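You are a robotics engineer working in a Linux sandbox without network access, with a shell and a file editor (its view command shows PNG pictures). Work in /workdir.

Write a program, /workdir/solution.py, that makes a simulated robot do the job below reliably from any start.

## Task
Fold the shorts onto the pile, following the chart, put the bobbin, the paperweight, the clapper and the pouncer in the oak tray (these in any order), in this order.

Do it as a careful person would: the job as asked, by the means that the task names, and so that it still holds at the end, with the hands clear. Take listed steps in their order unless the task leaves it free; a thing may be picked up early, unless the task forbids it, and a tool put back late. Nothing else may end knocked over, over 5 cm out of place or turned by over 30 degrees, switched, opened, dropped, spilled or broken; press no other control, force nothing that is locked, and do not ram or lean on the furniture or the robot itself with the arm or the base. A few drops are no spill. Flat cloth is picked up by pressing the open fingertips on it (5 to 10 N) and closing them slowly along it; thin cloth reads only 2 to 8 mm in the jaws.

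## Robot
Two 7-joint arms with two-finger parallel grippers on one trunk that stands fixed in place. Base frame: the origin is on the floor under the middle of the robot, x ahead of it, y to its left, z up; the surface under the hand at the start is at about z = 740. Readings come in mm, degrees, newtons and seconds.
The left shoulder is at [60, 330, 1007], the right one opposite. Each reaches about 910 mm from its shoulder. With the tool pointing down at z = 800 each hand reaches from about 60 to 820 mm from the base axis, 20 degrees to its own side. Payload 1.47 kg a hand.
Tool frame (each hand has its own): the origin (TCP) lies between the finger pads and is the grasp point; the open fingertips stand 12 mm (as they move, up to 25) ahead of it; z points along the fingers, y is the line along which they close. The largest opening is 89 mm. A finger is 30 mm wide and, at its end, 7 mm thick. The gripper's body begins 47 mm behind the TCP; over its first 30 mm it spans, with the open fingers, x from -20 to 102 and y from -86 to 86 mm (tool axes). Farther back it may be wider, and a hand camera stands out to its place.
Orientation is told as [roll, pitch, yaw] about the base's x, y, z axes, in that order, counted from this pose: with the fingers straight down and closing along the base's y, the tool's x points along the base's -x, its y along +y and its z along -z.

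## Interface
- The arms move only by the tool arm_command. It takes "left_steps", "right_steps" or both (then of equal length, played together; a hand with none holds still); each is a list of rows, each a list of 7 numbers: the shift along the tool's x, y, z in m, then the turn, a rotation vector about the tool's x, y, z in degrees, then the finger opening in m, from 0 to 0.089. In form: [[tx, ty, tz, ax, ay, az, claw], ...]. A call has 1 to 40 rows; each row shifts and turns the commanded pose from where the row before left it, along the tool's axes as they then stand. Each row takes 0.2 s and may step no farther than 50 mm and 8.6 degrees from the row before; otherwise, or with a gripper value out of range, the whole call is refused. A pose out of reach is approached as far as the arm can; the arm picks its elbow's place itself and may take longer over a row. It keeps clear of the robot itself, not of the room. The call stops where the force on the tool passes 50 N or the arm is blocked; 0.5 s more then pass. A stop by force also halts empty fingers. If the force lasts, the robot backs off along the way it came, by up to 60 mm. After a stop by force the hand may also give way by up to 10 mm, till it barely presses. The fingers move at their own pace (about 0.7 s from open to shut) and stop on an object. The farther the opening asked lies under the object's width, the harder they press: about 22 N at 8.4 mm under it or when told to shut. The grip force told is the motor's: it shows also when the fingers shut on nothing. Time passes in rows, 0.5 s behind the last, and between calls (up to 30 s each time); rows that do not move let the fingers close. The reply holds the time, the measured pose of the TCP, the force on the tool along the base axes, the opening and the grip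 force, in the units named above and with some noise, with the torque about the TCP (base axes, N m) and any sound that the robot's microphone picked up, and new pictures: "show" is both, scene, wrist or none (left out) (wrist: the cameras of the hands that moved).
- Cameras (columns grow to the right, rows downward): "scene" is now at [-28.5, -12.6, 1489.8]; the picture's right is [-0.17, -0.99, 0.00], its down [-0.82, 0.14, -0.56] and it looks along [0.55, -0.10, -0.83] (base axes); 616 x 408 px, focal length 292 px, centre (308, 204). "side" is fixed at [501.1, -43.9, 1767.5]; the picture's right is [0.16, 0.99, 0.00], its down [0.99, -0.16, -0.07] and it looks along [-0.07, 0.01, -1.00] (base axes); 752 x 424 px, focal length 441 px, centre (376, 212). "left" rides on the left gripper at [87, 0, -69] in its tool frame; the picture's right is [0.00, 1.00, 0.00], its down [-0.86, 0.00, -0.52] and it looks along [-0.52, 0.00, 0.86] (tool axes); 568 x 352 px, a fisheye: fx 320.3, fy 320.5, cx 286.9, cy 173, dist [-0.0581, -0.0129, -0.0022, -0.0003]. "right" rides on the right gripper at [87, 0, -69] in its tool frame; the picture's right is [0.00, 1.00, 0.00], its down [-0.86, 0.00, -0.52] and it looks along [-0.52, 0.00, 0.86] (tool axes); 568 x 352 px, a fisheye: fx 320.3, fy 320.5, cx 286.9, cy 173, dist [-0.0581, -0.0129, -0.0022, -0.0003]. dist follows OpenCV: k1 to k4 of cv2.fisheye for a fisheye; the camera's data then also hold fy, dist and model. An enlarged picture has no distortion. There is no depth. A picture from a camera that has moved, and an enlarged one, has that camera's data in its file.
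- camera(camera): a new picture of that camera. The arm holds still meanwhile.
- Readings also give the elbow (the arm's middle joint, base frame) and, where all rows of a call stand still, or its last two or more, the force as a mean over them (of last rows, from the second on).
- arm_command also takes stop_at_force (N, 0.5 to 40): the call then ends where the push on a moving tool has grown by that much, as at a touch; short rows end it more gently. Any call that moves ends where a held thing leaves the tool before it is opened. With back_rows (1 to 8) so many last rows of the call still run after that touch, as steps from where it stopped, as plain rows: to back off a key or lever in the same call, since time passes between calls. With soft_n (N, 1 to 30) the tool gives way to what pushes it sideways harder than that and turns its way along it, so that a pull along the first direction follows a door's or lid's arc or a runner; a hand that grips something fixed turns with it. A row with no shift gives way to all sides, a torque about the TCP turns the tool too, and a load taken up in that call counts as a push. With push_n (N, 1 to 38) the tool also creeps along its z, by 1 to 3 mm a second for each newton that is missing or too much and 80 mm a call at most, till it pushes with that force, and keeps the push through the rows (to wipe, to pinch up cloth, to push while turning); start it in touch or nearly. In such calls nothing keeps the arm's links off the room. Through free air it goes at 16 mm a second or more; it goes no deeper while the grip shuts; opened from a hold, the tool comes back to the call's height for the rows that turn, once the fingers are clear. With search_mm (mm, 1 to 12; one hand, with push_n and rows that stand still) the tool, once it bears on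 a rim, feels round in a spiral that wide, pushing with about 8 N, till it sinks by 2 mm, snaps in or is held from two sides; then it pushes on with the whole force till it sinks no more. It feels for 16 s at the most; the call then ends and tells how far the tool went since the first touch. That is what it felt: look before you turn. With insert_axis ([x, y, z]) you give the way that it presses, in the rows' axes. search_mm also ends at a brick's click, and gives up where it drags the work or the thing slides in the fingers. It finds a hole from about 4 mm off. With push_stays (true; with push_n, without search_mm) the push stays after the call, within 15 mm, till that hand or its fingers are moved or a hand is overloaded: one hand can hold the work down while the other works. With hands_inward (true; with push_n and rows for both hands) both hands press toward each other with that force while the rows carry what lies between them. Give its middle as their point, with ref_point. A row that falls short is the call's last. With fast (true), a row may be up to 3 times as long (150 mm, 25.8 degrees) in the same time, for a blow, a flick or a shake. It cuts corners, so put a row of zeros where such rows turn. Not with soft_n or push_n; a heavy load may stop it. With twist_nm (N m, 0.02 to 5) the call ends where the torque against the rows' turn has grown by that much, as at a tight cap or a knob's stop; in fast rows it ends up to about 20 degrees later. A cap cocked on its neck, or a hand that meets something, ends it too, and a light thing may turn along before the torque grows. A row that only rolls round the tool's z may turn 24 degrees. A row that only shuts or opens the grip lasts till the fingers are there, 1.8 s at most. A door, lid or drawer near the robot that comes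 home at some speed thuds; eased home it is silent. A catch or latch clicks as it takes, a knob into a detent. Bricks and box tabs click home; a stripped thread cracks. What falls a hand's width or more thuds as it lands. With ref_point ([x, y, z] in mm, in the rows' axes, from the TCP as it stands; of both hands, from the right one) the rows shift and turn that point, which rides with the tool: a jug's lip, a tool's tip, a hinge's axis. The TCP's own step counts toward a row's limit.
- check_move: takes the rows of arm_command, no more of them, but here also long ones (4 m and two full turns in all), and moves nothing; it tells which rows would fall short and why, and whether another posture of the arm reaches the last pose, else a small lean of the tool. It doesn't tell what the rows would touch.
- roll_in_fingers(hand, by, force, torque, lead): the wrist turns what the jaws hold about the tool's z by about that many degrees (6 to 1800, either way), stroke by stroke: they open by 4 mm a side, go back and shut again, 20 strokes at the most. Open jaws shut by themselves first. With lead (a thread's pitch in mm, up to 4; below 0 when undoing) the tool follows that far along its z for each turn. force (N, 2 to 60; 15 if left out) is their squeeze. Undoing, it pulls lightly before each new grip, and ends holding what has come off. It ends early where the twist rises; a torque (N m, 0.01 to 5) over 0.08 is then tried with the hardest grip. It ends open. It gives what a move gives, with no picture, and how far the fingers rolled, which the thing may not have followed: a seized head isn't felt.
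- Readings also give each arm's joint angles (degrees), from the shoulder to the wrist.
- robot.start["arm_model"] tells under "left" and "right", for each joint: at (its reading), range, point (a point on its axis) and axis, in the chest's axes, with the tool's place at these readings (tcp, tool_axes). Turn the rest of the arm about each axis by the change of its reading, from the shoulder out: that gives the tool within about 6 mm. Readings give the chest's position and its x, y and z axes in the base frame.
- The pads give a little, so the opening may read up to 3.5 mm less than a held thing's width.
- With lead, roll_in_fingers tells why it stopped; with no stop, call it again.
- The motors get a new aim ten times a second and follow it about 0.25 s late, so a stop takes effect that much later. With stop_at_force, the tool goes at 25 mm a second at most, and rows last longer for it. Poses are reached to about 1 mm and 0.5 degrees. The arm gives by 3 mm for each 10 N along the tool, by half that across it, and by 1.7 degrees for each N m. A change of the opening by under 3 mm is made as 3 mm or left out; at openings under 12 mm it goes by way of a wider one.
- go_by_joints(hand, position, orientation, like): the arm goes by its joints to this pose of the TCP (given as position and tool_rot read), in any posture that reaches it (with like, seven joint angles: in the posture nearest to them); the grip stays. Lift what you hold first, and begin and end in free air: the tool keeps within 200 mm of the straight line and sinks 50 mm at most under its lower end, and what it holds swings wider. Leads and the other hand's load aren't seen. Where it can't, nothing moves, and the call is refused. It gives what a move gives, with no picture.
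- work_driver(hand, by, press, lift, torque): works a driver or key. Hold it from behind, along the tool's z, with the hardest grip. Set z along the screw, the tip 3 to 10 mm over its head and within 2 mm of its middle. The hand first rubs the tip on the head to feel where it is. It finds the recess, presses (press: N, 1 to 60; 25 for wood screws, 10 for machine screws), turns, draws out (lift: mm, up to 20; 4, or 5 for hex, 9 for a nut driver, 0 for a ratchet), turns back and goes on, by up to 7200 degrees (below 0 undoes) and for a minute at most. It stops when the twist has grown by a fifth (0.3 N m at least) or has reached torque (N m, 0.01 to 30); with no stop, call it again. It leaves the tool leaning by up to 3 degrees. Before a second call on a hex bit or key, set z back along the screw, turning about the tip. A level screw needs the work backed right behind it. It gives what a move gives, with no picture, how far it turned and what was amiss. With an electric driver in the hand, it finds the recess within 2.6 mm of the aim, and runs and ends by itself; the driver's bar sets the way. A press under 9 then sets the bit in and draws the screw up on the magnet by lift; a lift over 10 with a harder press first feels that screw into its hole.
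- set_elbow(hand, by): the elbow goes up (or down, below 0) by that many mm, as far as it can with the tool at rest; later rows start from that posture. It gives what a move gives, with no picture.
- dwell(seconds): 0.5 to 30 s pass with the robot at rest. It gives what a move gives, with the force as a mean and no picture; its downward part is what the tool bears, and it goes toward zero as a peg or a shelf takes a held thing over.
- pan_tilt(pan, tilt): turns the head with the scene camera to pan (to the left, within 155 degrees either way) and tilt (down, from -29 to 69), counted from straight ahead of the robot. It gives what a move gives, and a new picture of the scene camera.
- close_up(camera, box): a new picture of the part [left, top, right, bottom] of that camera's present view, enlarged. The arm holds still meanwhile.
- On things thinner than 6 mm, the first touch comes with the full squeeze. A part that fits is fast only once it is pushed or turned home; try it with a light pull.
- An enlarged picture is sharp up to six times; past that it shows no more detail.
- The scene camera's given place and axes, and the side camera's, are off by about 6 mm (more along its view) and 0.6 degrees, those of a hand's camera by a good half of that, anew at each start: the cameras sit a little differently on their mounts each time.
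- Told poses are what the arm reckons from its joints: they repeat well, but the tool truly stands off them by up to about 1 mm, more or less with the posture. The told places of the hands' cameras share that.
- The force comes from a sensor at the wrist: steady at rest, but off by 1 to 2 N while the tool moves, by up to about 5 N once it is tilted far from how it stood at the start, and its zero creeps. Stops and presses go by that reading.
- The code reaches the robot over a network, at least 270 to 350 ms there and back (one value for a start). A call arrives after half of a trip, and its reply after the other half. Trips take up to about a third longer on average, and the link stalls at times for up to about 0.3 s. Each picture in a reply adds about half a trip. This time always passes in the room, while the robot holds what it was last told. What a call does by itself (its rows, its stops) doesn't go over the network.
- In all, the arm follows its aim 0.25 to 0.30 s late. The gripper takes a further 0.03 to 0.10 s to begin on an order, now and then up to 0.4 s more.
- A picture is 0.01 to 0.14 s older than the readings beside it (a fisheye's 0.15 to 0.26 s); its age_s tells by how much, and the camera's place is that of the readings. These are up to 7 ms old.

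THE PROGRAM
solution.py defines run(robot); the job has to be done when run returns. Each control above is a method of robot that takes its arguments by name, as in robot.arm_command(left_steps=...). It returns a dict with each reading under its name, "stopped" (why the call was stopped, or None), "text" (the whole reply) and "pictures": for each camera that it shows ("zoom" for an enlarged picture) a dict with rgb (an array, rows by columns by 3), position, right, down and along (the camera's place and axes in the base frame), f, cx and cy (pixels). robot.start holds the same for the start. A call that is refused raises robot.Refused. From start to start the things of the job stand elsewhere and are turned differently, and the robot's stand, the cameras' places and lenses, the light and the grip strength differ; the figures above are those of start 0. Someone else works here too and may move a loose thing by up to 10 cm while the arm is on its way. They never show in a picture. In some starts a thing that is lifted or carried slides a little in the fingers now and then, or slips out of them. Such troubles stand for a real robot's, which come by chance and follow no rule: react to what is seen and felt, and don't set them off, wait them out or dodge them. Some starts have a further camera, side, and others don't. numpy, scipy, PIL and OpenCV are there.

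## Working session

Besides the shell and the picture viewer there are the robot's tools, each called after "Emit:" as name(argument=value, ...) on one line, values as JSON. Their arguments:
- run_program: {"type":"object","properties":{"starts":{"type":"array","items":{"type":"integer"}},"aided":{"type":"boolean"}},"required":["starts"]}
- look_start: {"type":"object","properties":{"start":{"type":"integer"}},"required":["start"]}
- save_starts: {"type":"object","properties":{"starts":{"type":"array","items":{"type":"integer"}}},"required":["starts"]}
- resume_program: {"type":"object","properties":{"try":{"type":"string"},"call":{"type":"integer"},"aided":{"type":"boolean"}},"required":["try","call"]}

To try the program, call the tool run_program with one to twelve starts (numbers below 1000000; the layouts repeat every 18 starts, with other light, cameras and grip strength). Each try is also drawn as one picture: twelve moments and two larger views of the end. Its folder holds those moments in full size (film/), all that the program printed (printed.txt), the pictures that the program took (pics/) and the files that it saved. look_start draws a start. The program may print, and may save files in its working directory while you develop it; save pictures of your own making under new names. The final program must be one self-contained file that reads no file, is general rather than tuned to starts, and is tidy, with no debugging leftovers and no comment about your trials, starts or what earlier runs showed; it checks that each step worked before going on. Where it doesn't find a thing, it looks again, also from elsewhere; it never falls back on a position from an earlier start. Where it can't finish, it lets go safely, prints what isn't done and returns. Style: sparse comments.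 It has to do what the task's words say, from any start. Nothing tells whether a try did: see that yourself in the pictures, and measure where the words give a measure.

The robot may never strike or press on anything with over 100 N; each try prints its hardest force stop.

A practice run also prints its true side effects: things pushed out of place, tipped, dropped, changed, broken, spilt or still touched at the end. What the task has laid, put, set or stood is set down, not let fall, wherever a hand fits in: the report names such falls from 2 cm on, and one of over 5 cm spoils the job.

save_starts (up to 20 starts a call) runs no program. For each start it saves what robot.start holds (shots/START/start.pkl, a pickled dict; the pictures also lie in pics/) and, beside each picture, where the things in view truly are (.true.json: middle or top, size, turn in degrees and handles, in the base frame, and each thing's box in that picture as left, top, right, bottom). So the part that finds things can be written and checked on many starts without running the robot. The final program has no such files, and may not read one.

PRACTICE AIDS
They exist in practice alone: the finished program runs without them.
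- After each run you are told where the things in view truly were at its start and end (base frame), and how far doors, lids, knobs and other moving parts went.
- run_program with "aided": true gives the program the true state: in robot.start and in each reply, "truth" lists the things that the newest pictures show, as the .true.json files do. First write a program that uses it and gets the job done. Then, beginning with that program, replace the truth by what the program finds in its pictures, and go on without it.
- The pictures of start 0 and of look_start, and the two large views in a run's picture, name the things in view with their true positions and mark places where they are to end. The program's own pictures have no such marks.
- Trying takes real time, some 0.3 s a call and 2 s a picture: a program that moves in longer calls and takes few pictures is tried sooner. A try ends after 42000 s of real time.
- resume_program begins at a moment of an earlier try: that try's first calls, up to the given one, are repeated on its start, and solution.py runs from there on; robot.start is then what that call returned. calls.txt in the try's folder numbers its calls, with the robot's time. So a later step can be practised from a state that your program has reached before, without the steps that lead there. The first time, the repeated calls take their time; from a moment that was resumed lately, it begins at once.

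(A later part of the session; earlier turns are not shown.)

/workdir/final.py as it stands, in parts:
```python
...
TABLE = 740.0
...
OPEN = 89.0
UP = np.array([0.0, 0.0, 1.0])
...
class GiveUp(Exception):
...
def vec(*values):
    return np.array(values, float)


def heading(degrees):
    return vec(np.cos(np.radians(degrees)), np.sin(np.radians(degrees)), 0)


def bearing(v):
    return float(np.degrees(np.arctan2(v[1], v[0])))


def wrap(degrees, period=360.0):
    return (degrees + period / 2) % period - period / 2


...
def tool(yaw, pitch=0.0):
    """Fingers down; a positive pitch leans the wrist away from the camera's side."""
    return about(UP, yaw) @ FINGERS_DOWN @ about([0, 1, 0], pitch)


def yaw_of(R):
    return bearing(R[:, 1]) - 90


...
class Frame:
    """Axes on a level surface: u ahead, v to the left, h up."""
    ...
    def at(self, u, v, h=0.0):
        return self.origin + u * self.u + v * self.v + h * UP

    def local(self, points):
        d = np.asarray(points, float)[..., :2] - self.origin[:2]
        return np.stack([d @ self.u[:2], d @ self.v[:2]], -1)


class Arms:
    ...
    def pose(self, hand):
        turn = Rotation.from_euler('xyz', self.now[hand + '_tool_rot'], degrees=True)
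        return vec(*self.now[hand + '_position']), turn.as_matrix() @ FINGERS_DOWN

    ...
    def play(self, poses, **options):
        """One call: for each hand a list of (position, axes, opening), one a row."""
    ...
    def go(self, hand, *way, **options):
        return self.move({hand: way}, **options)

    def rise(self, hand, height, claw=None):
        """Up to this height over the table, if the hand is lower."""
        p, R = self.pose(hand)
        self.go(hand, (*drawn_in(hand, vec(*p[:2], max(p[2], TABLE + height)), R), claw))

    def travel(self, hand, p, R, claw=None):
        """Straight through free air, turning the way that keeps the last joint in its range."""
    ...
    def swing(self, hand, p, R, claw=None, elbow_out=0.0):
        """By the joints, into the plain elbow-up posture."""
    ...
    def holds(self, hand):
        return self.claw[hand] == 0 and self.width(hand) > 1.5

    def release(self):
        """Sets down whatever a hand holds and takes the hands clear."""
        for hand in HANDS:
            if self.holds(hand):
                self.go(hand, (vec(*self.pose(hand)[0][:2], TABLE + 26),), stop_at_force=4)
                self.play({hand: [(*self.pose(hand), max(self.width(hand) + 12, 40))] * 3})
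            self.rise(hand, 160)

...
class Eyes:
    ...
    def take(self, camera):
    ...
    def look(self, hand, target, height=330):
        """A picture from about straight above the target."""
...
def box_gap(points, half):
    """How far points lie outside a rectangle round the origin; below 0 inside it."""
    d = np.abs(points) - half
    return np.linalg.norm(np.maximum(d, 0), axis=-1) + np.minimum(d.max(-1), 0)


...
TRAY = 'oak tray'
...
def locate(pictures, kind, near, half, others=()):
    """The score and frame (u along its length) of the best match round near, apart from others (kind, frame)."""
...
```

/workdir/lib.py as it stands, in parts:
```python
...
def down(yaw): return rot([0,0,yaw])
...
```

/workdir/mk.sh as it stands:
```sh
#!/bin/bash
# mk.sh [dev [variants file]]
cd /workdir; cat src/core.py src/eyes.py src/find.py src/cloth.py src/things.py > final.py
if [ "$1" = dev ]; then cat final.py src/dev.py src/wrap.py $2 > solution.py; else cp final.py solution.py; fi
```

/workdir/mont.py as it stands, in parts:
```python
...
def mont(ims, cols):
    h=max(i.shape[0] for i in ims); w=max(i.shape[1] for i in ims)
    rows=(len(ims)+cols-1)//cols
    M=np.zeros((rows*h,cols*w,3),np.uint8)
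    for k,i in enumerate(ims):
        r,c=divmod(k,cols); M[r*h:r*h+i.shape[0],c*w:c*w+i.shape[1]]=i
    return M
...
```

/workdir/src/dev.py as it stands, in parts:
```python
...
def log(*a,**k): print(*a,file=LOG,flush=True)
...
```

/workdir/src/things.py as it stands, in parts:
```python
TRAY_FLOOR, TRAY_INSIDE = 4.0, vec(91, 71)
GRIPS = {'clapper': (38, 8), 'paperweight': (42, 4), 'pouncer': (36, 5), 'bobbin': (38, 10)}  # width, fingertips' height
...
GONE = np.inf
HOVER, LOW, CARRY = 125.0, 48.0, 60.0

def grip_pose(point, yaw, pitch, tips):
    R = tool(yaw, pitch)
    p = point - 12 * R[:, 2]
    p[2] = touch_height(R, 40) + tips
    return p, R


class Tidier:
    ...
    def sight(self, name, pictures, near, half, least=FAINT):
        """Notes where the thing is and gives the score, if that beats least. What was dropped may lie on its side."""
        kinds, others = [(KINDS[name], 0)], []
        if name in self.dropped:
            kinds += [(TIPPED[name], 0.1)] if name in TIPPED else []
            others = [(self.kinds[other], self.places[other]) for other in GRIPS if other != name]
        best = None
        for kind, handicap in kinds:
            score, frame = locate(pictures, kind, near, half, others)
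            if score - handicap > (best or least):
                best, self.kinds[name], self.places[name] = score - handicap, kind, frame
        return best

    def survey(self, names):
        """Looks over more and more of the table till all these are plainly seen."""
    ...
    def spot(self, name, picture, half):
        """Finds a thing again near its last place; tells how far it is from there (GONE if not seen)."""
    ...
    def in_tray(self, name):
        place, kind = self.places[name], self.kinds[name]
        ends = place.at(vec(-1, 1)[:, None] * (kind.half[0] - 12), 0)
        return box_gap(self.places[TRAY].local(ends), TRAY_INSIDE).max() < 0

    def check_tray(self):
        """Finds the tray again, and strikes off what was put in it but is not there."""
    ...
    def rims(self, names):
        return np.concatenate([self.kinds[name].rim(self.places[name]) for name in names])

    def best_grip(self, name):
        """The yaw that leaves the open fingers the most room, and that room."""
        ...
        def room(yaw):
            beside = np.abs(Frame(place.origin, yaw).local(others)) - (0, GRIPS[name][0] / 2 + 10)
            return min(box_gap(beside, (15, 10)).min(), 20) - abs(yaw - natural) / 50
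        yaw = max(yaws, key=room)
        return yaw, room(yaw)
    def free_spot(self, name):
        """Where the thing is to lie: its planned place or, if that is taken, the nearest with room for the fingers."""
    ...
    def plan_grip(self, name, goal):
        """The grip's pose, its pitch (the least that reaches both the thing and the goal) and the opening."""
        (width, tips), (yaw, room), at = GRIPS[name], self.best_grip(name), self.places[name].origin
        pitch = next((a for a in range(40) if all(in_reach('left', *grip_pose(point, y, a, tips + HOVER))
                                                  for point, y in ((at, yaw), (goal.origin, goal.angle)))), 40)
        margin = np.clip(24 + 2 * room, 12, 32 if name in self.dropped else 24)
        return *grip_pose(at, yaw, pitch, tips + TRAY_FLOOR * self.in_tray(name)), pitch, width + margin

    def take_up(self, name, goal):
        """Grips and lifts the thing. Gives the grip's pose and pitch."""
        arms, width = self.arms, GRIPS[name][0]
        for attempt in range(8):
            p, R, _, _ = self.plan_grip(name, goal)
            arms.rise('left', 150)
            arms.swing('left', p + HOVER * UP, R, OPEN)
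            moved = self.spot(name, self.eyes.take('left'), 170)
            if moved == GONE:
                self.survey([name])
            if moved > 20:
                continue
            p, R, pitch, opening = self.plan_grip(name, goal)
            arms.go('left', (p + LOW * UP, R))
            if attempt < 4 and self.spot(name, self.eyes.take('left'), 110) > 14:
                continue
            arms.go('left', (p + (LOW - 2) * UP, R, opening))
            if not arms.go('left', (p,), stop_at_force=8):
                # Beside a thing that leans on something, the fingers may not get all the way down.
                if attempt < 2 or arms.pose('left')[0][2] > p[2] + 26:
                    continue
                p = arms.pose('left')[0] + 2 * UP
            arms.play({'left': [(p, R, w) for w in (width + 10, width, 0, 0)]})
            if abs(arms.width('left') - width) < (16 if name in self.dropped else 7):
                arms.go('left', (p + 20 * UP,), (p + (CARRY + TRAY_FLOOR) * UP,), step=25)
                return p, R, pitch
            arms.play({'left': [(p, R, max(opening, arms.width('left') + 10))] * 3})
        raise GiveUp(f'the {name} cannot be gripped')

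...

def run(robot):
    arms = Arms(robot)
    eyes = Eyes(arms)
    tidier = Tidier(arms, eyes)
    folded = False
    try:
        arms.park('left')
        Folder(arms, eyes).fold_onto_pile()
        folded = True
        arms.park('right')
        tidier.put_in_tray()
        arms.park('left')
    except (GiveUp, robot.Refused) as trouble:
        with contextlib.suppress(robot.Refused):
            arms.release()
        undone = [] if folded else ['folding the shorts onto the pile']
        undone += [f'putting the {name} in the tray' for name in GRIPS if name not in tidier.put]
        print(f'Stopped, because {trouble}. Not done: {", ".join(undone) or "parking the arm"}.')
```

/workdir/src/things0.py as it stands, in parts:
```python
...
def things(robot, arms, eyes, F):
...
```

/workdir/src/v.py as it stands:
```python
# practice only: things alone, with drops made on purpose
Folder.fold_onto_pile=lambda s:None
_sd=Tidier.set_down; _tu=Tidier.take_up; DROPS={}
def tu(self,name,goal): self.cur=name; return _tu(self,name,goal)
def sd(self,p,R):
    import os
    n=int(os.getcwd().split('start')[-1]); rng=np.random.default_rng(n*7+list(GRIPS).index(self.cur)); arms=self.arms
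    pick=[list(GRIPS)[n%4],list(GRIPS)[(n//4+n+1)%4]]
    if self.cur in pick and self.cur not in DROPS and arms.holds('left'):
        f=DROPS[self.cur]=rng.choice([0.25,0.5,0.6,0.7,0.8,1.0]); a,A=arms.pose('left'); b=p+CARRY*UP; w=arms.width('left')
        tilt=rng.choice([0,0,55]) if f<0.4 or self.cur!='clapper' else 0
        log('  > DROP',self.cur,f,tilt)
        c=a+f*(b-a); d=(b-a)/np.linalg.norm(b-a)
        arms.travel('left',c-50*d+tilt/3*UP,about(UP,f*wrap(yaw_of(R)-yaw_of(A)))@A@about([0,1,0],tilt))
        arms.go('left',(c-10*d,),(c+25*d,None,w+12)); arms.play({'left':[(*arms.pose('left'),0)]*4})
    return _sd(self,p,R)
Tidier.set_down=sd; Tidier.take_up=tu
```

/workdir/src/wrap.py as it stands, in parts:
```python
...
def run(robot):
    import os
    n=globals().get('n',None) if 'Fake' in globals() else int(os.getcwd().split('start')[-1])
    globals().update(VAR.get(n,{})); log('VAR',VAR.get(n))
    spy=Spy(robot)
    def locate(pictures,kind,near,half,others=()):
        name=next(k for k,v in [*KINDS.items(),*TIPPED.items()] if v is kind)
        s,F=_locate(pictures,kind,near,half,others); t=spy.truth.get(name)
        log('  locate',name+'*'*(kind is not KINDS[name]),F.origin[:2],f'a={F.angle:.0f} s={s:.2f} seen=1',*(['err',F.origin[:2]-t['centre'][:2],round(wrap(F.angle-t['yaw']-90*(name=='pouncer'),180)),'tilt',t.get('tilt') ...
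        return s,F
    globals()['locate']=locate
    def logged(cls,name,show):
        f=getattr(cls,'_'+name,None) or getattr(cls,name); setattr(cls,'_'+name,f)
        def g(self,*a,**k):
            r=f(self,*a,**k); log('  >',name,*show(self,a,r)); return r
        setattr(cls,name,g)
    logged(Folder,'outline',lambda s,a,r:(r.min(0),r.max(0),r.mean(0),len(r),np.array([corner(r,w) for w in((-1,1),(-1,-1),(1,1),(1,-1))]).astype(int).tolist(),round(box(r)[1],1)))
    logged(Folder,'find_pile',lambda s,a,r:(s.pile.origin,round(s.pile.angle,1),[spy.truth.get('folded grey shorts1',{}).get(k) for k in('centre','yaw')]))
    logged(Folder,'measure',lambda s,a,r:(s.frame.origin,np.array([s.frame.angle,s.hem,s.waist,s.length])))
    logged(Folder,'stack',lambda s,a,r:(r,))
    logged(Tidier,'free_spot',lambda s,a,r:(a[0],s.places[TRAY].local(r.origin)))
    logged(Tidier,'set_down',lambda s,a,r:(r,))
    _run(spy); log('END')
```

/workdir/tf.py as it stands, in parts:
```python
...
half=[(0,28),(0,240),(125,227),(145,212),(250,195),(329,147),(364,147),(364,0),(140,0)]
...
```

View /workdir/runs/021_start37/film.png

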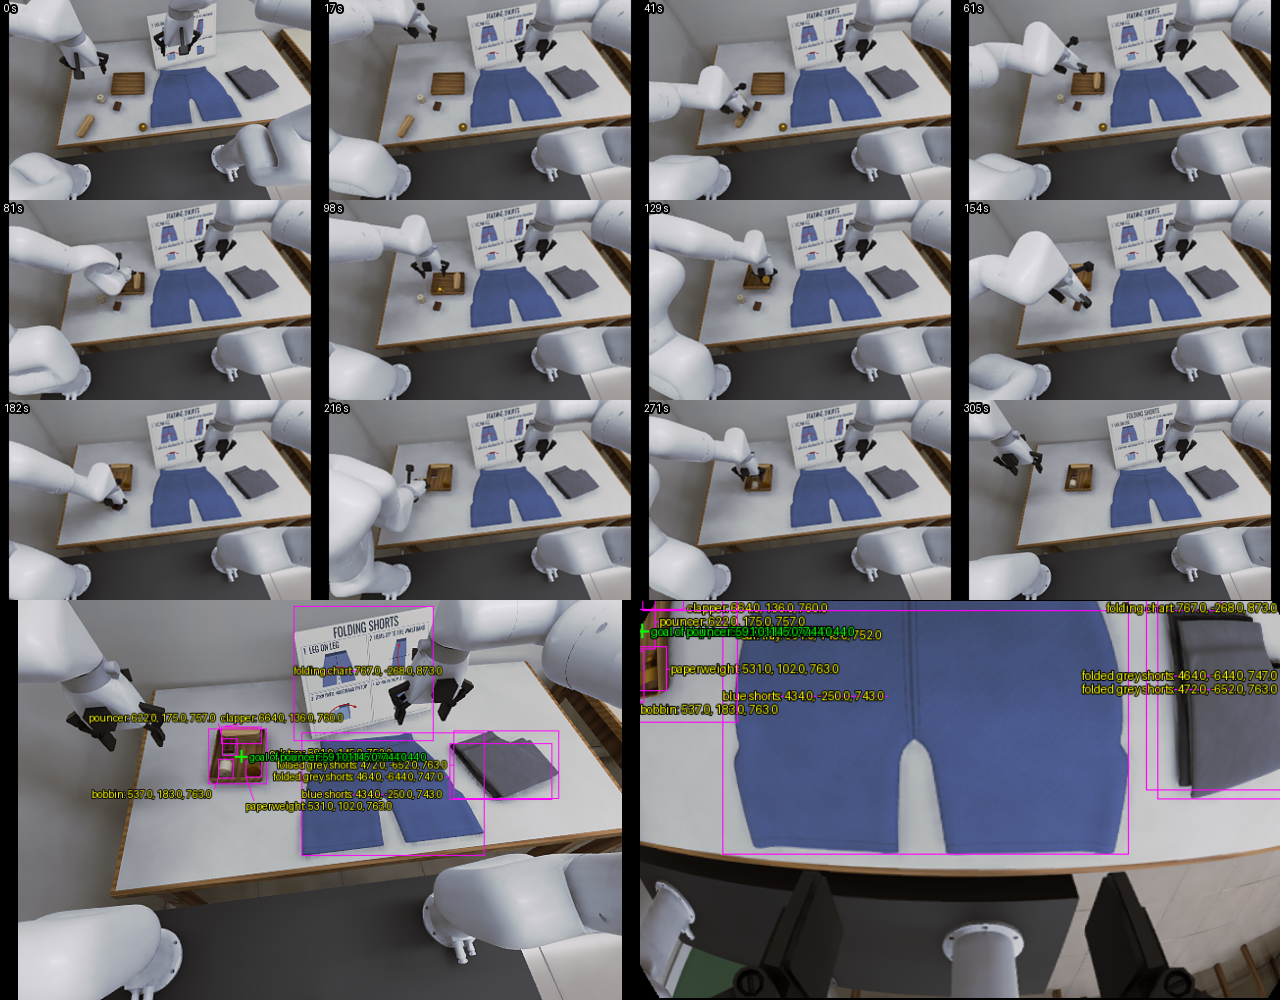

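```bash
cd /workdir && for k in 36 39 48; do echo == $k; sed -e 's/ q=.*ey=[0-9]*//' runs/021_start$k/log.txt | grep -v ' go_by \| truth ' | awk '/DROP/{c++} c>=1' | grep -A26 DROP | cut -c1-125 | grep -v "w=88" | tail -24; done; cat mont.py | head -30
```

```text
== 36
--
  > DROP pouncer 0.5 0
#82 arm_c t=139.2 rt=421 l p=[477,107,834] r=[0,0,180] F=[0.1,0.5,-0.1] w=36.0 g=28.0  
#83 arm_c t=141.2 rt=428 l p=[545,135,834] r=[0,0,180] F=[0.0,-0.1,-0.3] w=47.9 g=0.0  
#84 arm_c t=143.3 rt=435 l p=[545,134,835] r=[0,0,180] F=[-0.1,0.0,0.2] w=0.0 g=21.2  
  > set_down False
#85 arm_c t=144.8 rt=439 l p=[545,134,900] r=[0,0,180] F=[0.4,-0.1,0.4] w=0.0 g=21.3  
  locate pouncer [543.4 120.3] a=94 s=0.52 seen=1 err [ 7.4 -1.7] -84 tilt 90 [744.0, 792.0]
  locate pouncer* [540.4 121.3] a=0 s=0.64 seen=1 err [ 4.4 -0.7] 2 tilt 90 [744.0, 792.0]
  locate pouncer [ 196. -100.] a=90 s=0.63 seen=1 err [-340. -222.] -88 tilt 90 [744.0, 792.0]
  locate pouncer* [543. 116.] a=0 s=0.65 seen=1 err [ 7. -6.] 2 tilt 90 [744.0, 792.0]
  locate pouncer [542.9 131.5] a=87 s=0.48 seen=1 err [6.9 9.5] 89 tilt 90 [744.0, 792.0]
  locate pouncer* [543. 133.] a=0 s=0.55 seen=1 err [ 7. 11.] 2 tilt 90 [744.0, 792.0]
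  locate pouncer [194. 314.] a=90 s=0.51 seen=1 err [-342.  192.] -88 tilt 90 [744.0, 792.0]
  locate pouncer* [538. 107.] a=0 s=0.61 seen=1 err [  2. -15.] 2 tilt 90 [744.0, 792.0]
  locate oak tray [584.  121.3] a=82 s=0.94 seen=1 err [2.  1.3] 0 tilt 0 [740.0, 765.0]
  locate clapper [583.5  64.8] a=174 s=0.75 seen=1 err [-2.5 -3.2] 2 tilt 0 [744.0, 776.0]
  locate paperweight [587.9 128.1] a=0 s=0.98 seen=1 err [2.9 2.1] 28 tilt 0 [744.0, 780.0]
  > free_spot pouncer [ 54. -39.]
  locate pouncer [293. -10.] a=0 s=0.28 seen=1 err [-243. -132.] 2 tilt 90 [744.0, 792.0]
  locate pouncer* [231. -79.] a=0 s=0.59 seen=1 err [-305. -201.] 2 tilt 90 [744.0, 792.0]
  locate pouncer [196.  35.] a=90 s=0.64 seen=1 err [-340.  -87.] -88 tilt 90 [744.0, 792.0]
  locate pouncer* [542. 116.] a=0 s=0.63 seen=1 err [ 6. -6.] 2 tilt 90 [744.0, 792.0]
  locate pouncer [543. 132.] a=90 s=0.51 seen=1 err [ 7. 10.] -88 tilt 90 [744.0, 792.0]
== 39
  > DROP paperweight 0.7 55
#47 arm_c t=76.5 rt=258 l p=[417,90,851] r=[0,55,168] F=[-0.7,0.0,-2.5] w=40.4 g=25.0  
#48 arm_c t=78.3 rt=264 l p=[485,123,833] r=[0,55,168] F=[-0.1,0.1,0.2] w=52.8 g=0.1  
#49 arm_c t=80.3 rt=270 l p=[485,123,833] r=[0,55,168] F=[-0.1,-0.1,0.1] w=0.0 g=20.3  
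  > set_down False
#50 arm_c t=81.5 rt=274 l p=[485,122,900] r=[0,55,168] F=[-0.4,-0.1,0.2] w=0.0 g=20.0  
  locate paperweight [593.8 126.8] a=0 s=0.70 seen=1 err [-1.2 -3.2] -67 tilt 121 [730.0, 790.0]
  locate oak tray [541.  140.1] a=96 s=0.93 seen=1 err [ 1.  -1.9] 0 tilt 0 [740.0, 765.0]
  locate clapper [555.   75.2] a=6 s=0.69 seen=1 err [-2.  -4.8] 2 tilt 0 [744.0, 776.0]
  > free_spot paperweight [ 6. -0.]
  locate paperweight [589.8 130.8] a=0 s=0.89 seen=1 err [-5.2  0.8] -67 tilt 121 [730.0, 790.0]
  locate paperweight [580.8 117.8] a=0 s=0.82 seen=1 err [-14.2 -12.2] -67 tilt 121 [730.0, 790.0]
  locate paperweight [587.8 125.8] a=0 s=0.85 seen=1 err [-7.2 -4.2] -67 tilt 121 [730.0, 790.0]
  locate paperweight [584.8 131.8] a=0 s=0.79 seen=1 err [-10.2   1.8] -67 tilt 121 [730.0, 790.0]
#68 arm_c t=107.1 rt=341 l p=[588,126,819] r=[0,0,139] F=[-0.7,0.0,0.0] w=53.6 g=0.0  
#69 arm_c t=109.1 rt=346 l p=[588,126,799] r=[0,0,139] F=[0.0,0.0,1.2] w=53.6 g=0.0 stopped in row 2 (left hand): the force o
#70 arm_c t=110.5 rt=350 l p=[588,127,889] r=[0,0,139] F=[-0.3,0.3,-0.6] w=53.6 g=0.0  
  locate paperweight [586.8 127.8] a=0 s=0.90 seen=1 err [-8.2 -2.2] -67 tilt 121 [730.0, 790.0]
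== 48
  > DROP clapper 0.6 0
#22 arm_c t=41.4 rt=128 l p=[425,198,838] r=[0,0,151] F=[0.1,0.0,-0.6] w=35.6 g=25.7  
#23 arm_c t=43.2 rt=134 l p=[492,168,837] r=[0,0,151] F=[-0.2,0.1,0.3] w=47.6 g=0.1  
#24 arm_c t=45.4 rt=141 l p=[492,168,837] r=[0,0,151] F=[-0.1,0.0,0.1] w=0.0 g=21.0  
  > set_down False
#25 arm_c t=46.8 rt=145 l p=[492,167,901] r=[0,0,151] F=[0.0,0.2,0.0] w=0.0 g=20.7  
  locate clapper [449.  171.3] a=102 s=0.80 seen=1 err [1.  0.3] 0 tilt 0 [740.0, 772.0]
  locate oak tray [564.  184.4] a=96 s=0.94 seen=1 err [-1.   0.4] 0 tilt 0 [740.0, 765.0]
  > free_spot clapper [-52.  -0.]
  locate clapper [450.4 172.5] a=102 s=0.69 seen=1 err [2.4 1.5] 0 tilt 0 [740.0, 772.0]
  locate clapper [449.  172.6] a=102 s=0.63 seen=1 err [1.  1.6] 0 tilt 0 [740.0, 772.0]
#38 arm_c t=64.5 rt=200 l p=[450,172,820] r=[0,0,102] F=[-0.1,0.0,0.4] w=53.6 g=0.1  
#39 arm_c t=66.6 rt=206 l p=[450,172,802] r=[0,0,102] F=[-0.4,0.5,1.4] w=53.6 g=0.6 stopped in row 2 (left hand): the force o
#40 arm_c t=67.9 rt=210 l p=[450,172,889] r=[0,0,102] F=[-0.3,0.3,0.0] w=53.6 g=0.1  
  locate clapper [450.3 172.2] a=102 s=0.69 seen=1 err [2.3 1.2] 0 tilt 0 [740.0, 772.0]
  locate clapper [449.7 172.9] a=102 s=0.64 seen=1 err [1.7 1.9] 0 tilt 0 [740.0, 772.0]
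#46 arm_c t=75.2 rt=233 l p=[450,172,819] r=[0,0,102] F=[-0.2,0.2,0.0] w=52.5 g=0.0  
#47 arm_c t=77.3 rt=240 l p=[451,172,802] r=[0,0,101] F=[-0.4,0.4,1.4] w=52.8 g=0.5 stopped in row 2 (left hand): the force o
#48 arm_c t=78.6 rt=244 l p=[450,172,889] r=[0,0,102] F=[0.0,0.0,0.3] w=52.5 g=0.0  
import pickle, numpy as np, cv2, sys
def mont(ims, cols):
    h=max(i.shape[0] for i in ims); w=max(i.shape[1] for i in ims)
    rows=(len(ims)+cols-1)//cols
    M=np.zeros((rows*h,cols*w,3),np.uint8)
    for k,i in enumerate(ims):
        r,c=divmod(k,cols); M[r*h:r*h+i.shape[0],c*w:c*w+i.shape[1]]=i
    return M
if __name__=='__main__':
  for cam in ['scene','side']:
    for part in range(3):
        ims=[]
        for n in range(part*6,part*6+6):
            s=pickle.load(open(f'shots/{n}/start.pkl','rb'))
            if cam not in s['pictures']: print(n,'no',cam); continue
            im=np.ascontiguousarray(s['pictures'][cam]['rgb'][:,:,::-1])
            cv2.putText(im,str(n),(5,20),0,0.7,(0,255,255),2)
            ims.append(im)
        cv2.imwrite(f'view/{cam}{part}.png',mont(ims,3 if cam=='scene' else 2))
```

```bash
cd /workdir && python3 -c "
import cv2,glob
from mont import mont
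fs=['runs/021_start36/v089_left.png','runs/021_start36/v093_left.png','runs/021_start39/v060_left.png','runs/021_start39/v062_left.png','runs/021_start48/v035_left.png','runs/021_start48/v037_left.png']
import os
ims=[]
for f in fs:
    if not os.path.exists(f):
        d=os.path.dirname(f); n=int(f.split('/v')[-1][:3]); c=sorted(glob.glob(d+'/v*_left.png'),key=lambda g:abs(int(g.split('/v')[-1][:3])-n)); f=c[0]
    print(f); ims.append(cv2.imread(f))
cv2.imwrite('view/m.png',mont(ims,2))"
```

```text
runs/021_start36/v089_left.png
runs/021_start36/v093_left.png
runs/021_start39/v060_left.png
runs/021_start39/v062_left.png
runs/021_start48/v035_left.png
runs/021_start48/v037_left.png
```

View /workdir/view/m.png

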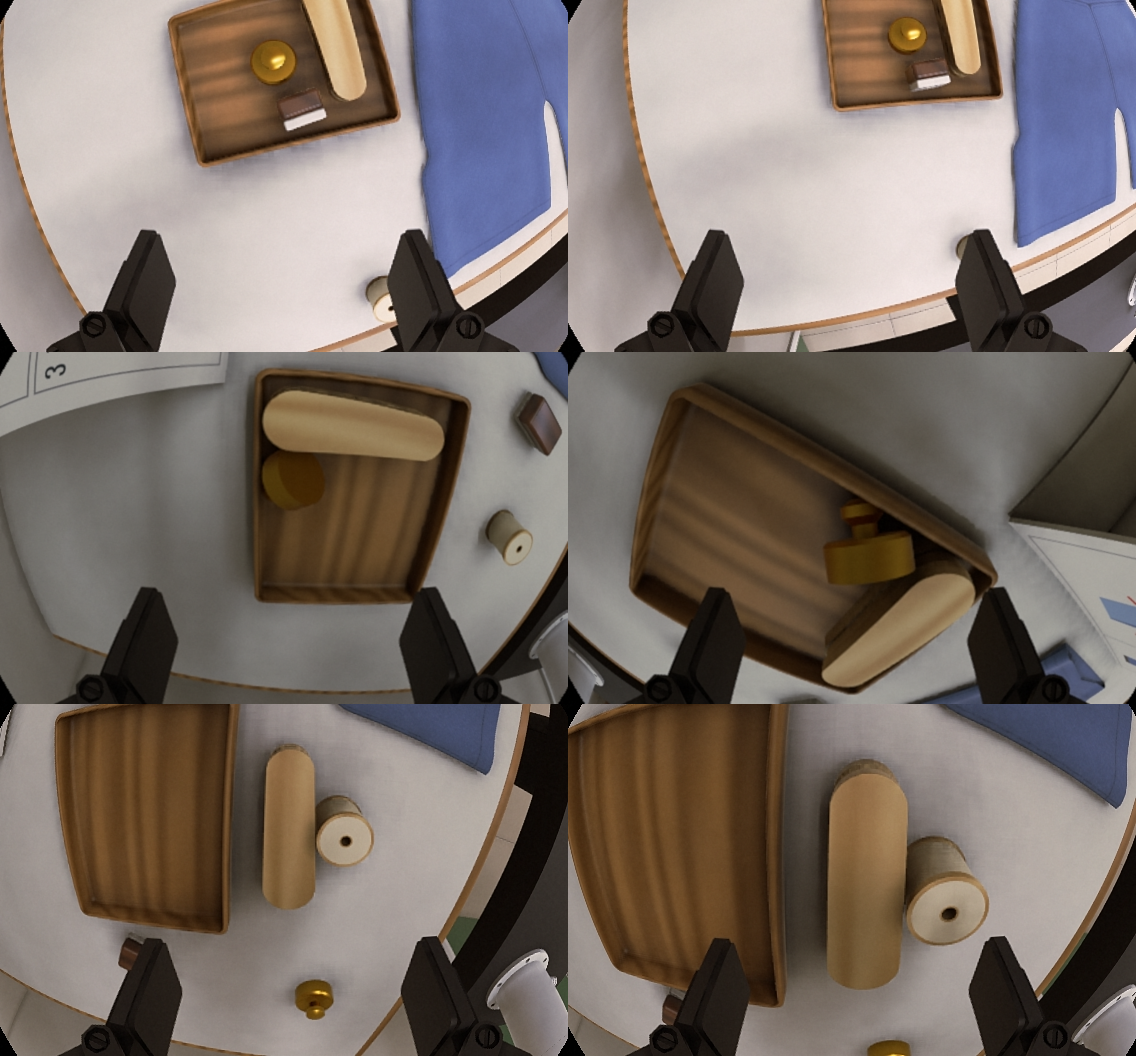

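```bash
cd /workdir && cp -r src src_bak21 && python3 - <<'EOF'
s=open('src/things.py').read()
def rep(a,b):
    global s
    assert s.count(a)==1,a
    s=s.replace(a,b)
rep("HOVER, LOW, CARRY = 125.0, 48.0, 60.0","HOVER, LOW = 125.0, 48.0")
rep('''        best = None
        for kind, handicap in kinds:
            score, frame = locate(pictures, kind, near, half, others)
            if score - handicap > (best or least):
                best, self.kinds[name], self.places[name] = score - handicap, kind, frame
        return best
''','''        best = None
        for kind, lead in kinds:
            score, frame = locate(pictures, kind, near, half, others)
            if score > (best + lead if best else least):
                best, self.kinds[name], self.places[name] = score, kind, frame
        return best
''')
rep('''            beside = np.abs(Frame(place.origin, yaw).local(others)) - (0, GRIPS[name][0] / 2 + 10)
            return min(box_gap(beside, (15, 10)).min(), 20) - abs(yaw - natural) / 50
''','''            gaps = box_gap(Frame(place.origin, yaw).local(others), (15, GRIPS[name][0] / 2 + 20))
            return min(gaps.min(), 20) - abs(yaw - natural) / 50
''')
a=s.index("    def take_up(self"); b=s.index("def run(robot)")
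s=s[:a]+'''    def carry_height(self, name, goal):
        """Low, so that a slip does no harm, unless the way leads over another thing."""
        way = np.linspace(self.places[name].origin, goal.origin, 30)[:, None]
        gaps = np.linalg.norm(self.rims(other for other in GRIPS if other != name) - way, axis=-1)
        return 43 if gaps.min() > self.kinds[name].half[0] else 60

    def take_up(self, name, goal):
        """Grips the thing. Gives the grip's pose and pitch, or None if the fingers find no way in."""
        arms, width, misses = self.arms, GRIPS[name][0], 0
        for attempt in range(7):
            p, R, _, _ = self.plan_grip(name, goal)
            arms.rise('left', 150)
            arms.swing('left', p + HOVER * UP, R, OPEN)
            moved = self.spot(name, self.eyes.take('left'), 170)
            if moved == GONE:
                self.survey([name])
            if moved > 20:
                continue
            if misses == 3 or self.best_grip(name)[1] < (-4 if self.in_tray(name) else -11):
                break
            p, R, pitch, opening = self.plan_grip(name, goal)
            arms.go('left', (p + LOW * UP, R))
            # From so near, only an upright thing's place can be judged.
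            if attempt < (1 if name in self.dropped else 4) and self.spot(name, self.eyes.take('left'), 110) > 14:
                continue
            arms.go('left', (p + (LOW - 2) * UP, R, opening))
            misses += 1
            if not arms.go('left', (p,), stop_at_force=8):
                # Beside a thing that leans on something, the fingers may not get all the way down.
                if misses == 1 or arms.pose('left')[0][2] > p[2] + 26:
                    continue
                p = arms.pose('left')[0] + 2 * UP
            arms.play({'left': [(p, R, w) for w in (width + 10, width, 0, 0)]})
            if abs(arms.width('left') - width) < (16 if name in self.dropped else 7):
                return p, R, pitch
            arms.play({'left': [(p, R, max(opening, arms.width('left') + 10))] * 3})
        return None

    def pull_clear(self, name, goal):
        """Drags a thing by its top away from what hems it in."""
        arms, (p, R, _, _) = self.arms, self.plan_grip(name, goal)
        others = self.rims(other for other in self.places if other != name) - self.places[name].origin
        away = max((32 * heading(a) for a in range(0, 360, 15)), key=lambda d: np.linalg.norm(others - d, axis=1).min())
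        arms.rise('left', 150)
        arms.swing('left', p + HOVER * UP, R, 14)
        arms.go('left', (p + 60 * UP,))
        if not arms.go('left', (p + 8 * UP,), step=6, stop_at_force=3):
            arms.go('left', (arms.pose('left')[0] + away,), step=6, push_n=4)

    def set_down(self, p, R, height):
        """Carries what the hand holds to this pose and lets go, unless it is lost or meets something on the way."""
        arms = self.arms
        if arms.holds('left') and not arms.travel('left', p + height * UP, R) and arms.holds('left'):
            arms.swing('left', p + HOVER * UP, R)
        if not arms.holds('left'):
            return False
        if arms.go('left', (p + 30 * UP,), stop_at_force=6):
            arms.go('left', (p - 11 * UP,), step=4, stop_at_force=4)
        q, width = arms.pose('left')[0], arms.width('left')
        if q[2] > p[2] + 16 or not arms.holds('left'):
            arms.go('left', (p + 60 * UP,))
            return False
        arms.go('left', (q, None, width + 11), (q,), (q + 25 * UP,), (q + 60 * UP,))
        return True

    def find_dropped(self, name):
        p, R = self.arms.pose('left')
        self.places[name] = Frame(vec(*(p + 12 * R[:, 2])[:2], TABLE), yaw_of(R))
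        self.dropped.add(name)
        self.arms.release()
        if self.spot(name, self.eyes.look('left', self.places[name].origin, 300), 200) == GONE:
            self.survey([name])

    def move_to_tray(self, name):
        arms, goal = self.arms, self.free_spot(name)
        grip = self.take_up(name, goal)
        if grip:
            p, R, pitch = grip
            q, Q = grip_pose(goal.origin, goal.angle, pitch, 0)
            q[2] = p[2] + TRAY_FLOOR * (not self.in_tray(name))
            height = self.carry_height(name, goal)
            arms.go('left', (p + 20 * UP,), (vec(*p[:2], q[2] + height),), step=25)
            if self.set_down(q, Q, height):
                self.places[name] = goal
                self.put.add(name)
            elif not (arms.holds('left') and self.set_down(p, R, 64)):
                self.find_dropped(name)
        elif self.in_tray(name):
            self.put.add(name)
        else:
            self.pull_clear(name, goal)
        arms.rise('left', 150)

    def put_in_tray(self):
        self.survey([TRAY, *GRIPS])
        tries = dict.fromkeys(GRIPS, 0)
        while True:
            self.check_tray()
            left = [name for name in GRIPS if name not in self.put]
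            if not left:
                return
            name = max(left, key=lambda name: min(self.best_grip(name)[1], 0) - 20 * (tries[name] // 3))
            if tries[name] == 6:
                raise GiveUp(f'the {name} cannot be brought into the tray')
            tries[name] += 1
            self.move_to_tray(name)


'''+s[b:]
open('src/things.py','w').write(s)
v=open('src/v.py').read()
v=v.replace("def sd(self,p,R):","def sd(self,p,R,height):").replace("b=p+CARRY*UP","b=p+height*UP").replace("return _sd(self,p,R)","return _sd(self,p,R,height)").replace("log('  > DROP',self.cur,f,tilt)","log('  > DROP',self.cur,f,tilt,height)").replace("rng.choice([0,0,55])","rng.choice([0,0,40])").replace("tilt/3*UP","tilt/4*UP")
open('src/v.py','w').write(v)
w=open('src/wrap.py').read()
w=w.replace("    logged(Tidier,'set_down',lambda s,a,r:(r,))","    logged(Tidier,'set_down',lambda s,a,r:(r,a[2]))\n    logged(Tidier,'pull_clear',lambda s,a,r:(a[0],))\n    logged(Tidier,'move_to_tray',lambda s,a,r:(a[0],sorted(s.put)))")
open('src/wrap.py','w').write(w)
EOF
: > src/empty.py; ./mk.sh dev src/empty.py; python3 tf.py 0 4 2>&1 | tail -5; ./mk.sh dev src/v.py; python3 -m pyflakes final.py 2>&1 | head
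```

```text
0 [ 303. -200.] t 307 calls 140 gap 149 39 y 371 28 J7 157 [] 
4 [ 403. -250.] t 309 calls 141 gap 143 26 y 353 64 J7 152 [] 
python3.13: No module named pyflakes
```

```bash
cd /workdir && python3 - <<'EOF'
v=open('src/v.py').read()
v=v.replace("    if self.cur in pick and","""    if n in (50,51) and self.cur in('clapper','pouncer') and self.cur not in DROPS and arms.holds('left'):
        DROPS[self.cur]=1; T=self.places[TRAY]; w=arms.width('left')
        sides=[(T.at(*(d*(TRAY_INSIDE+4+GRIPS[self.cur][0]/2+(2 if n==50 else -9)))),bearing(T.at(*d)-T.origin)+90) for d in (vec(1,0),vec(-1,0),vec(0,1),vec(0,-1))]
        c,a=max(sides,key=lambda s:(s[0]@vec(-1,0.3,0)) if self.cur=='clapper' else s[0]@vec(0.2,1,0)); a=yaw_of(R)+wrap(a-yaw_of(R),180)
        c[2]=p[2]+32; log('  > DROP beside',self.cur); arms.travel('left',c+25*UP,tool(a)); arms.go('left',(c,)); arms.go('left',(c,None,w+12),(c,),(c+20*UP,)); arms.play({'left':[(*arms.pose('left'),0)]*4})
    if n not in (50,51) and self.cur in pick and""")
open('src/v.py','w').write(v)
EOF
./mk.sh dev src/v.py
```

```text
(no output)
```

Emit:
run_program(starts=[36,37,38,39,48,50,51,43], aided=true)

```text
start 36: the program ran to its end; ended at 875 s after 531 calls; force stops 0; side effects: pouncer was let fall 4 cm into its place; picture: runs/022_start36/film.png
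truly, at the start (base frame, mm): blue shorts middle [484.0, -200.0, 743.0], its own corners (two of the hem, then the upper outer ends) [[303.0, 40.0, 748.0], [303.0, -440.0, 748.0], [667.0, -348.0, 748.0], [666.0, -55.0, 752.0]], the middle of its top edge [667.0, -200.0, 742.0], 100% lying open; bobbin middle [323.0, 106.0, 760.0], turned 94.0 degrees; hem tray top [582.0, 120.0, 744.0], turned -99.0 degrees; paperweight middle [443.0, 154.0, 758.0], turned 97.0 degrees; clapper middle [441.0, 274.0, 756.0], turned -105.0 degrees; pouncer middle [415.0, 81.0, 753.0], turned -82.0 degrees; oak tray middle [582.0, 120.0, 752.0], turned -99.0 degrees
truly, at the end (base frame, mm): blue shorts middle [484.0, -200.0, 743.0], its own corners (two of the hem, then the upper outer ends) [[303.0, 40.0, 748.0], [303.0, -440.0, 748.0], [667.0, -348.0, 748.0], [666.0, -55.0, 752.0]], the middle of its top edge [667.0, -200.0, 742.0], 100% lying open; bobbin middle [554.0, 179.0, 764.0], turned 176.0 degrees; hem tray top [582.0, 120.0, 744.0], turned -99.0 degrees; paperweight middle [586.0, 128.0, 762.0], turned 153.0 degrees; clapper middle [583.0, 69.0, 760.0], turned 171.0 degrees; pouncer middle [552.0, 120.0, 768.0], turned -92.0 degrees; oak tray middle [582.0, 120.0, 752.0], turned -99.0 degrees; folded grey shorts middle [497.0, -600.0, 763.0], turned -100.0 degrees; folded grey shorts middle [496.0, -588.0, 747.0], turned -102.0 degrees

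start 37: the program ran to its end; ended at 273 s after 155 calls; force stops 0; side effects: paperweight was let fall 3 cm into its place; picture: runs/022_start37/film.png
truly, at the start (base frame, mm): blue shorts middle [434.0, -250.0, 743.0], its own corners (two of the hem, then the upper outer ends) [[253.0, -10.0, 748.0], [253.0, -490.0, 748.0], [617.0, -398.0, 748.0], [616.0, -105.0, 752.0]], the middle of its top edge [617.0, -250.0, 742.0], 100% lying open; bobbin middle [446.0, 242.0, 760.0], turned -55.0 degrees; hem tray top [539.0, 93.0, 744.0], turned -95.0 degrees; paperweight middle [258.0, 30.0, 758.0], turned -90.0 degrees; clapper middle [298.0, 309.0, 756.0], turned 156.0 degrees; pouncer middle [391.0, 156.0, 753.0], turned -107.0 degrees; oak tray middle [539.0, 93.0, 752.0], turned -95.0 degrees; folding chart middle [767.0, -268.0, 873.0], turned -78.0 degrees
truly, at the end (base frame, mm): blue shorts middle [434.0, -250.0, 743.0], its own corners (two of the hem, then the upper outer ends) [[253.0, -10.0, 748.0], [253.0, -490.0, 748.0], [617.0, -398.0, 748.0], [616.0, -105.0, 752.0]], the middle of its top edge [617.0, -250.0, 742.0], 100% lying open; bobbin middle [503.0, 149.0, 763.0], turned 174.0 degrees; hem tray top [539.0, 93.0, 744.0], turned -95.0 degrees; paperweight middle [577.0, 94.0, 762.0], turned -36.0 degrees; clapper middle [546.0, 39.0, 760.0], turned 170.0 degrees; pouncer middle [553.0, 146.0, 757.0], turned -96.0 degrees; oak tray middle [539.0, 93.0, 752.0], turned -95.0 degrees; folding chart middle [767.0, -268.0, 873.0], turned -78.0 degrees; folded grey shorts middle [472.0, -652.0, 763.0], turned -73.0 degrees; folded grey shorts middle [464.0, -644.0, 747.0], turned -76.0 degrees

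start 38: the program ran to its end; ended at 221 s after 136 calls; force stops 0; side effects: hem pounce was dropped, not set down; pouncer was let fall 6 cm into its place; picture: runs/022_start38/film.png
truly, at the start (base frame, mm): blue shorts middle [584.0, -250.0, 743.0], its own corners (two of the hem, then the upper outer ends) [[403.0, -10.0, 748.0], [403.0, -490.0, 748.0], [767.0, -397.0, 748.0], [766.0, -105.0, 752.0]], the middle of its top edge [767.0, -250.0, 742.0], 100% lying open; bobbin middle [426.0, 171.0, 760.0], turned 2.0 degrees; hem tray top [678.0, 69.0, 744.0], turned -83.0 degrees; paperweight middle [584.0, 249.0, 758.0], turned 89.0 degrees; clapper middle [453.0, 265.0, 756.0], turned 145.0 degrees; pouncer middle [501.0, 56.0, 753.0], turned 24.0 degrees; folding chart middle [939.0, -169.0, 873.0], turned -96.0 degrees; oak tray middle [678.0, 69.0, 752.0], turned -83.0 degrees
truly, at the end (base frame, mm): blue shorts middle [584.0, -250.0, 743.0], its own corners (two of the hem, then the upper outer ends) [[403.0, -10.0, 748.0], [403.0, -490.0, 748.0], [767.0, -397.0, 748.0], [766.0, -105.0, 752.0]], the middle of its top edge [767.0, -250.0, 742.0], 100% lying open; bobbin middle [634.0, 116.0, 764.0], turned 33.0 degrees; hem tray top [679.0, 69.0, 744.0], turned -83.0 degrees; paperweight middle [679.0, 75.0, 762.0], turned 104.0 degrees; clapper middle [685.0, 17.0, 760.0], turned -172.0 degrees; pouncer middle [700.0, 112.0, 757.0], turned 85.0 degrees; oak tray middle [679.0, 69.0, 752.0], turned -83.0 degrees
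# 34 stopped in row 2 (left hand): the held thing left the tool; the commanded pose is now the measured one []

start 39: the program ran to its end; ended at 222 s after 139 calls; force stops 0; side effects: none; picture: runs/022_start39/film.png
truly, at the start (base frame, mm): blue shorts middle [434.0, -250.0, 743.0], its own corners (two of the hem, then the upper outer ends) [[253.0, -10.0, 748.0], [253.0, -490.0, 748.0], [617.0, -398.0, 748.0], [616.0, -105.0, 752.0]], the middle of its top edge [617.0, -250.0, 742.0], 100% lying open; bobbin middle [378.0, 143.0, 760.0], turned 88.0 degrees; hem tray top [540.0, 141.0, 744.0], turned -84.0 degrees; paperweight middle [282.0, 30.0, 758.0], turned 72.0 degrees; clapper middle [318.0, 250.0, 756.0], turned 100.0 degrees; pouncer middle [386.0, 30.0, 753.0], turned -114.0 degrees; oak tray middle [540.0, 141.0, 752.0], turned -84.0 degrees; folding chart middle [747.0, -139.0, 873.0], turned -89.0 degrees
truly, at the end (base frame, mm): blue shorts middle [434.0, -250.0, 743.0], its own corners (two of the hem, then the upper outer ends) [[253.0, -9.0, 747.0], [253.0, -490.0, 747.0], [617.0, -398.0, 748.0], [616.0, -105.0, 751.0]], the middle of its top edge [617.0, -250.0, 742.0], 100% lying open; bobbin middle [505.0, 192.0, 763.0], turned 95.0 degrees; hem tray top [543.0, 142.0, 744.0], turned -84.0 degrees; paperweight middle [544.0, 147.0, 762.0], turned 155.0 degrees; clapper middle [550.0, 90.0, 760.0], turned -173.0 degrees; pouncer middle [573.0, 199.0, 757.0], turned -84.0 degrees; oak tray middle [543.0, 142.0, 752.0], turned -84.0 degrees; folding chart middle [747.0, -139.0, 873.0], turned -89.0 degrees; folded grey shorts middle [415.0, -662.0, 763.0], turned -99.0 degrees; folded grey shorts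 middle [413.0, -652.0, 747.0], turned -101.0 degrees
# 21 stopped in row 3 (left hand): the held thing left the tool; the commanded pose is now the measured one []

start 48: the program ran to its end; ended at 220 s after 129 calls; force stops 0; side effects: none; picture: runs/022_start48/film.png
truly, at the start (base frame, mm): blue shorts middle [484.0, -150.0, 743.0], its own corners (two of the hem, then the upper outer ends) [[303.0, 90.0, 748.0], [303.0, -390.0, 748.0], [667.0, -298.0, 748.0], [666.0, -5.0, 752.0]], the middle of its top edge [667.0, -150.0, 742.0], 100% lying open; bobbin middle [428.0, 168.0, 760.0], turned 57.0 degrees; hem tray top [564.0, 184.0, 744.0], turned -85.0 degrees; paperweight middle [382.0, 360.0, 758.0], turned 8.0 degrees; clapper middle [321.0, 244.0, 756.0], turned -81.0 degrees; pouncer middle [571.0, 337.0, 753.0], turned 71.0 degrees; oak tray middle [564.0, 184.0, 752.0], turned -85.0 degrees; folding chart middle [810.0, -96.0, 873.0], turned -101.0 degrees
truly, at the end (base frame, mm): blue shorts middle [484.0, -150.0, 743.0], its own corners (two of the hem, then the upper outer ends) [[303.0, 90.0, 748.0], [303.0, -390.0, 748.0], [667.0, -298.0, 748.0], [666.0, -5.0, 752.0]], the middle of its top edge [667.0, -150.0, 742.0], 100% lying open; bobbin middle [521.0, 233.0, 764.0], turned 9.0 degrees; hem tray top [565.0, 184.0, 744.0], turned -85.0 degrees; paperweight middle [554.0, 186.0, 760.0], turned 156.0 degrees; clapper middle [577.0, 128.0, 761.0], turned 6.0 degrees; pouncer middle [595.0, 241.0, 757.0], turned 95.0 degrees; oak tray middle [565.0, 184.0, 752.0], turned -85.0 degrees; folded grey shorts middle [568.0, -551.0, 763.0], turned -105.0 degrees; folded grey shorts middle [570.0, -535.0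, 747.0], turned -107.0 degrees

start 50: the program ran to its end; ended at 266 s after 160 calls; force stops 0; side effects: none; picture: runs/022_start50/film.png
truly, at the start (base frame, mm): blue shorts middle [534.0, -250.0, 743.0], its own corners (two of the hem, then the upper outer ends) [[353.0, -10.0, 748.0], [353.0, -490.0, 748.0], [717.0, -397.0, 748.0], [716.0, -105.0, 752.0]], the middle of its top edge [717.0, -250.0, 742.0], 100% lying open; bobbin middle [480.0, 61.0, 760.0], turned -96.0 degrees; hem tray top [725.0, 102.0, 744.0], turned -107.0 degrees; paperweight middle [358.0, 254.0, 758.0], turned 132.0 degrees; clapper middle [459.0, 148.0, 756.0], turned -2.0 degrees; pouncer middle [582.0, 20.0, 753.0], turned -110.0 degrees; oak tray middle [725.0, 102.0, 752.0], turned -107.0 degrees
truly, at the end (base frame, mm): blue shorts middle [534.0, -250.0, 743.0], its own corners (two of the hem, then the upper outer ends) [[353.0, -10.0, 748.0], [353.0, -490.0, 748.0], [717.0, -397.0, 748.0], [716.0, -105.0, 752.0]], the middle of its top edge [717.0, -250.0, 742.0], 100% lying open; bobbin middle [704.0, 173.0, 764.0], turned -77.0 degrees; hem tray top [725.0, 103.0, 744.0], turned -106.0 degrees; paperweight middle [729.0, 109.0, 762.0], turned 130.0 degrees; clapper middle [713.0, 53.0, 760.0], turned -16.0 degrees; pouncer middle [775.0, 145.0, 757.0], turned -105.0 degrees; oak tray middle [725.0, 103.0, 752.0], turned -106.0 degrees

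start 51: the program ran to its end; ended at 258 s after 157 calls; force stops 0; side effects: none; picture: runs/022_start51/film.png
truly, at the start (base frame, mm): blue shorts middle [484.0, -300.0, 743.0], its own corners (two of the hem, then the upper outer ends) [[303.0, -60.0, 748.0], [303.0, -540.0, 748.0], [667.0, -448.0, 748.0], [666.0, -155.0, 752.0]], the middle of its top edge [667.0, -300.0, 742.0], 100% lying open; bobbin middle [400.0, 245.0, 760.0], turned 10.0 degrees; hem tray top [581.0, 76.0, 744.0], turned -92.0 degrees; paperweight middle [421.0, 136.0, 758.0], turned 8.0 degrees; clapper middle [344.0, 58.0, 756.0], turned 87.0 degrees; pouncer middle [410.0, -30.0, 753.0], turned -77.0 degrees; folding chart middle [801.0, -224.0, 873.0], turned -85.0 degrees; oak tray middle [581.0, 76.0, 752.0], turned -92.0 degrees
truly, at the end (base frame, mm): blue shorts middle [484.0, -300.0, 743.0], its own corners (two of the hem, then the upper outer ends) [[303.0, -59.0, 747.0], [303.0, -540.0, 747.0], [667.0, -448.0, 748.0], [666.0, -155.0, 751.0]], the middle of its top edge [667.0, -300.0, 742.0], 100% lying open; bobbin middle [547.0, 128.0, 764.0], turned 21.0 degrees; hem tray top [581.0, 75.0, 744.0], turned -92.0 degrees; paperweight middle [583.0, 80.0, 762.0], turned 13.0 degrees; clapper middle [576.0, 23.0, 761.0], turned 177.0 degrees; pouncer middle [618.0, 127.0, 762.0], turned -71.0 degrees; oak tray middle [581.0, 75.0, 752.0], turned -92.0 degrees; folding chart middle [801.0, -224.0, 873.0], turned -85.0 degrees

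start 43: the program ran to its end; ended at 236 s after 137 calls; force stops 0; side effects: none; picture: runs/022_start43/film.png
truly, at the start (base frame, mm): blue shorts middle [584.0, -250.0, 743.0], its own corners (two of the hem, then the upper outer ends) [[403.0, -10.0, 748.0], [403.0, -490.0, 748.0], [767.0, -397.0, 748.0], [766.0, -105.0, 752.0]], the middle of its top edge [767.0, -250.0, 742.0], 100% lying open; bobbin middle [444.0, 203.0, 760.0], turned -3.0 degrees; hem tray top [727.0, 127.0, 744.0], turned -64.0 degrees; paperweight middle [532.0, 128.0, 758.0], turned -161.0 degrees; clapper middle [434.0, 72.0, 756.0], turned 127.0 degrees; pouncer middle [544.0, 266.0, 753.0], turned 119.0 degrees; oak tray middle [727.0, 127.0, 752.0], turned -64.0 degrees
truly, at the end (base frame, mm): blue shorts middle [584.0, -250.0, 743.0], its own corners (two of the hem, then the upper outer ends) [[403.0, -10.0, 748.0], [403.0, -490.0, 748.0], [767.0, -397.0, 748.0], [766.0, -105.0, 752.0]], the middle of its top edge [767.0, -250.0, 742.0], 100% lying open; bobbin middle [672.0, 170.0, 763.0], turned -65.0 degrees; hem tray top [724.0, 131.0, 744.0], turned -65.0 degrees; paperweight middle [722.0, 137.0, 762.0], turned -114.0 degrees; clapper middle [747.0, 83.0, 760.0], turned -155.0 degrees; pouncer middle [735.0, 194.0, 757.0], turned 114.0 degrees; oak tray middle [724.0, 131.0, 752.0], turned -65.0 degrees
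```

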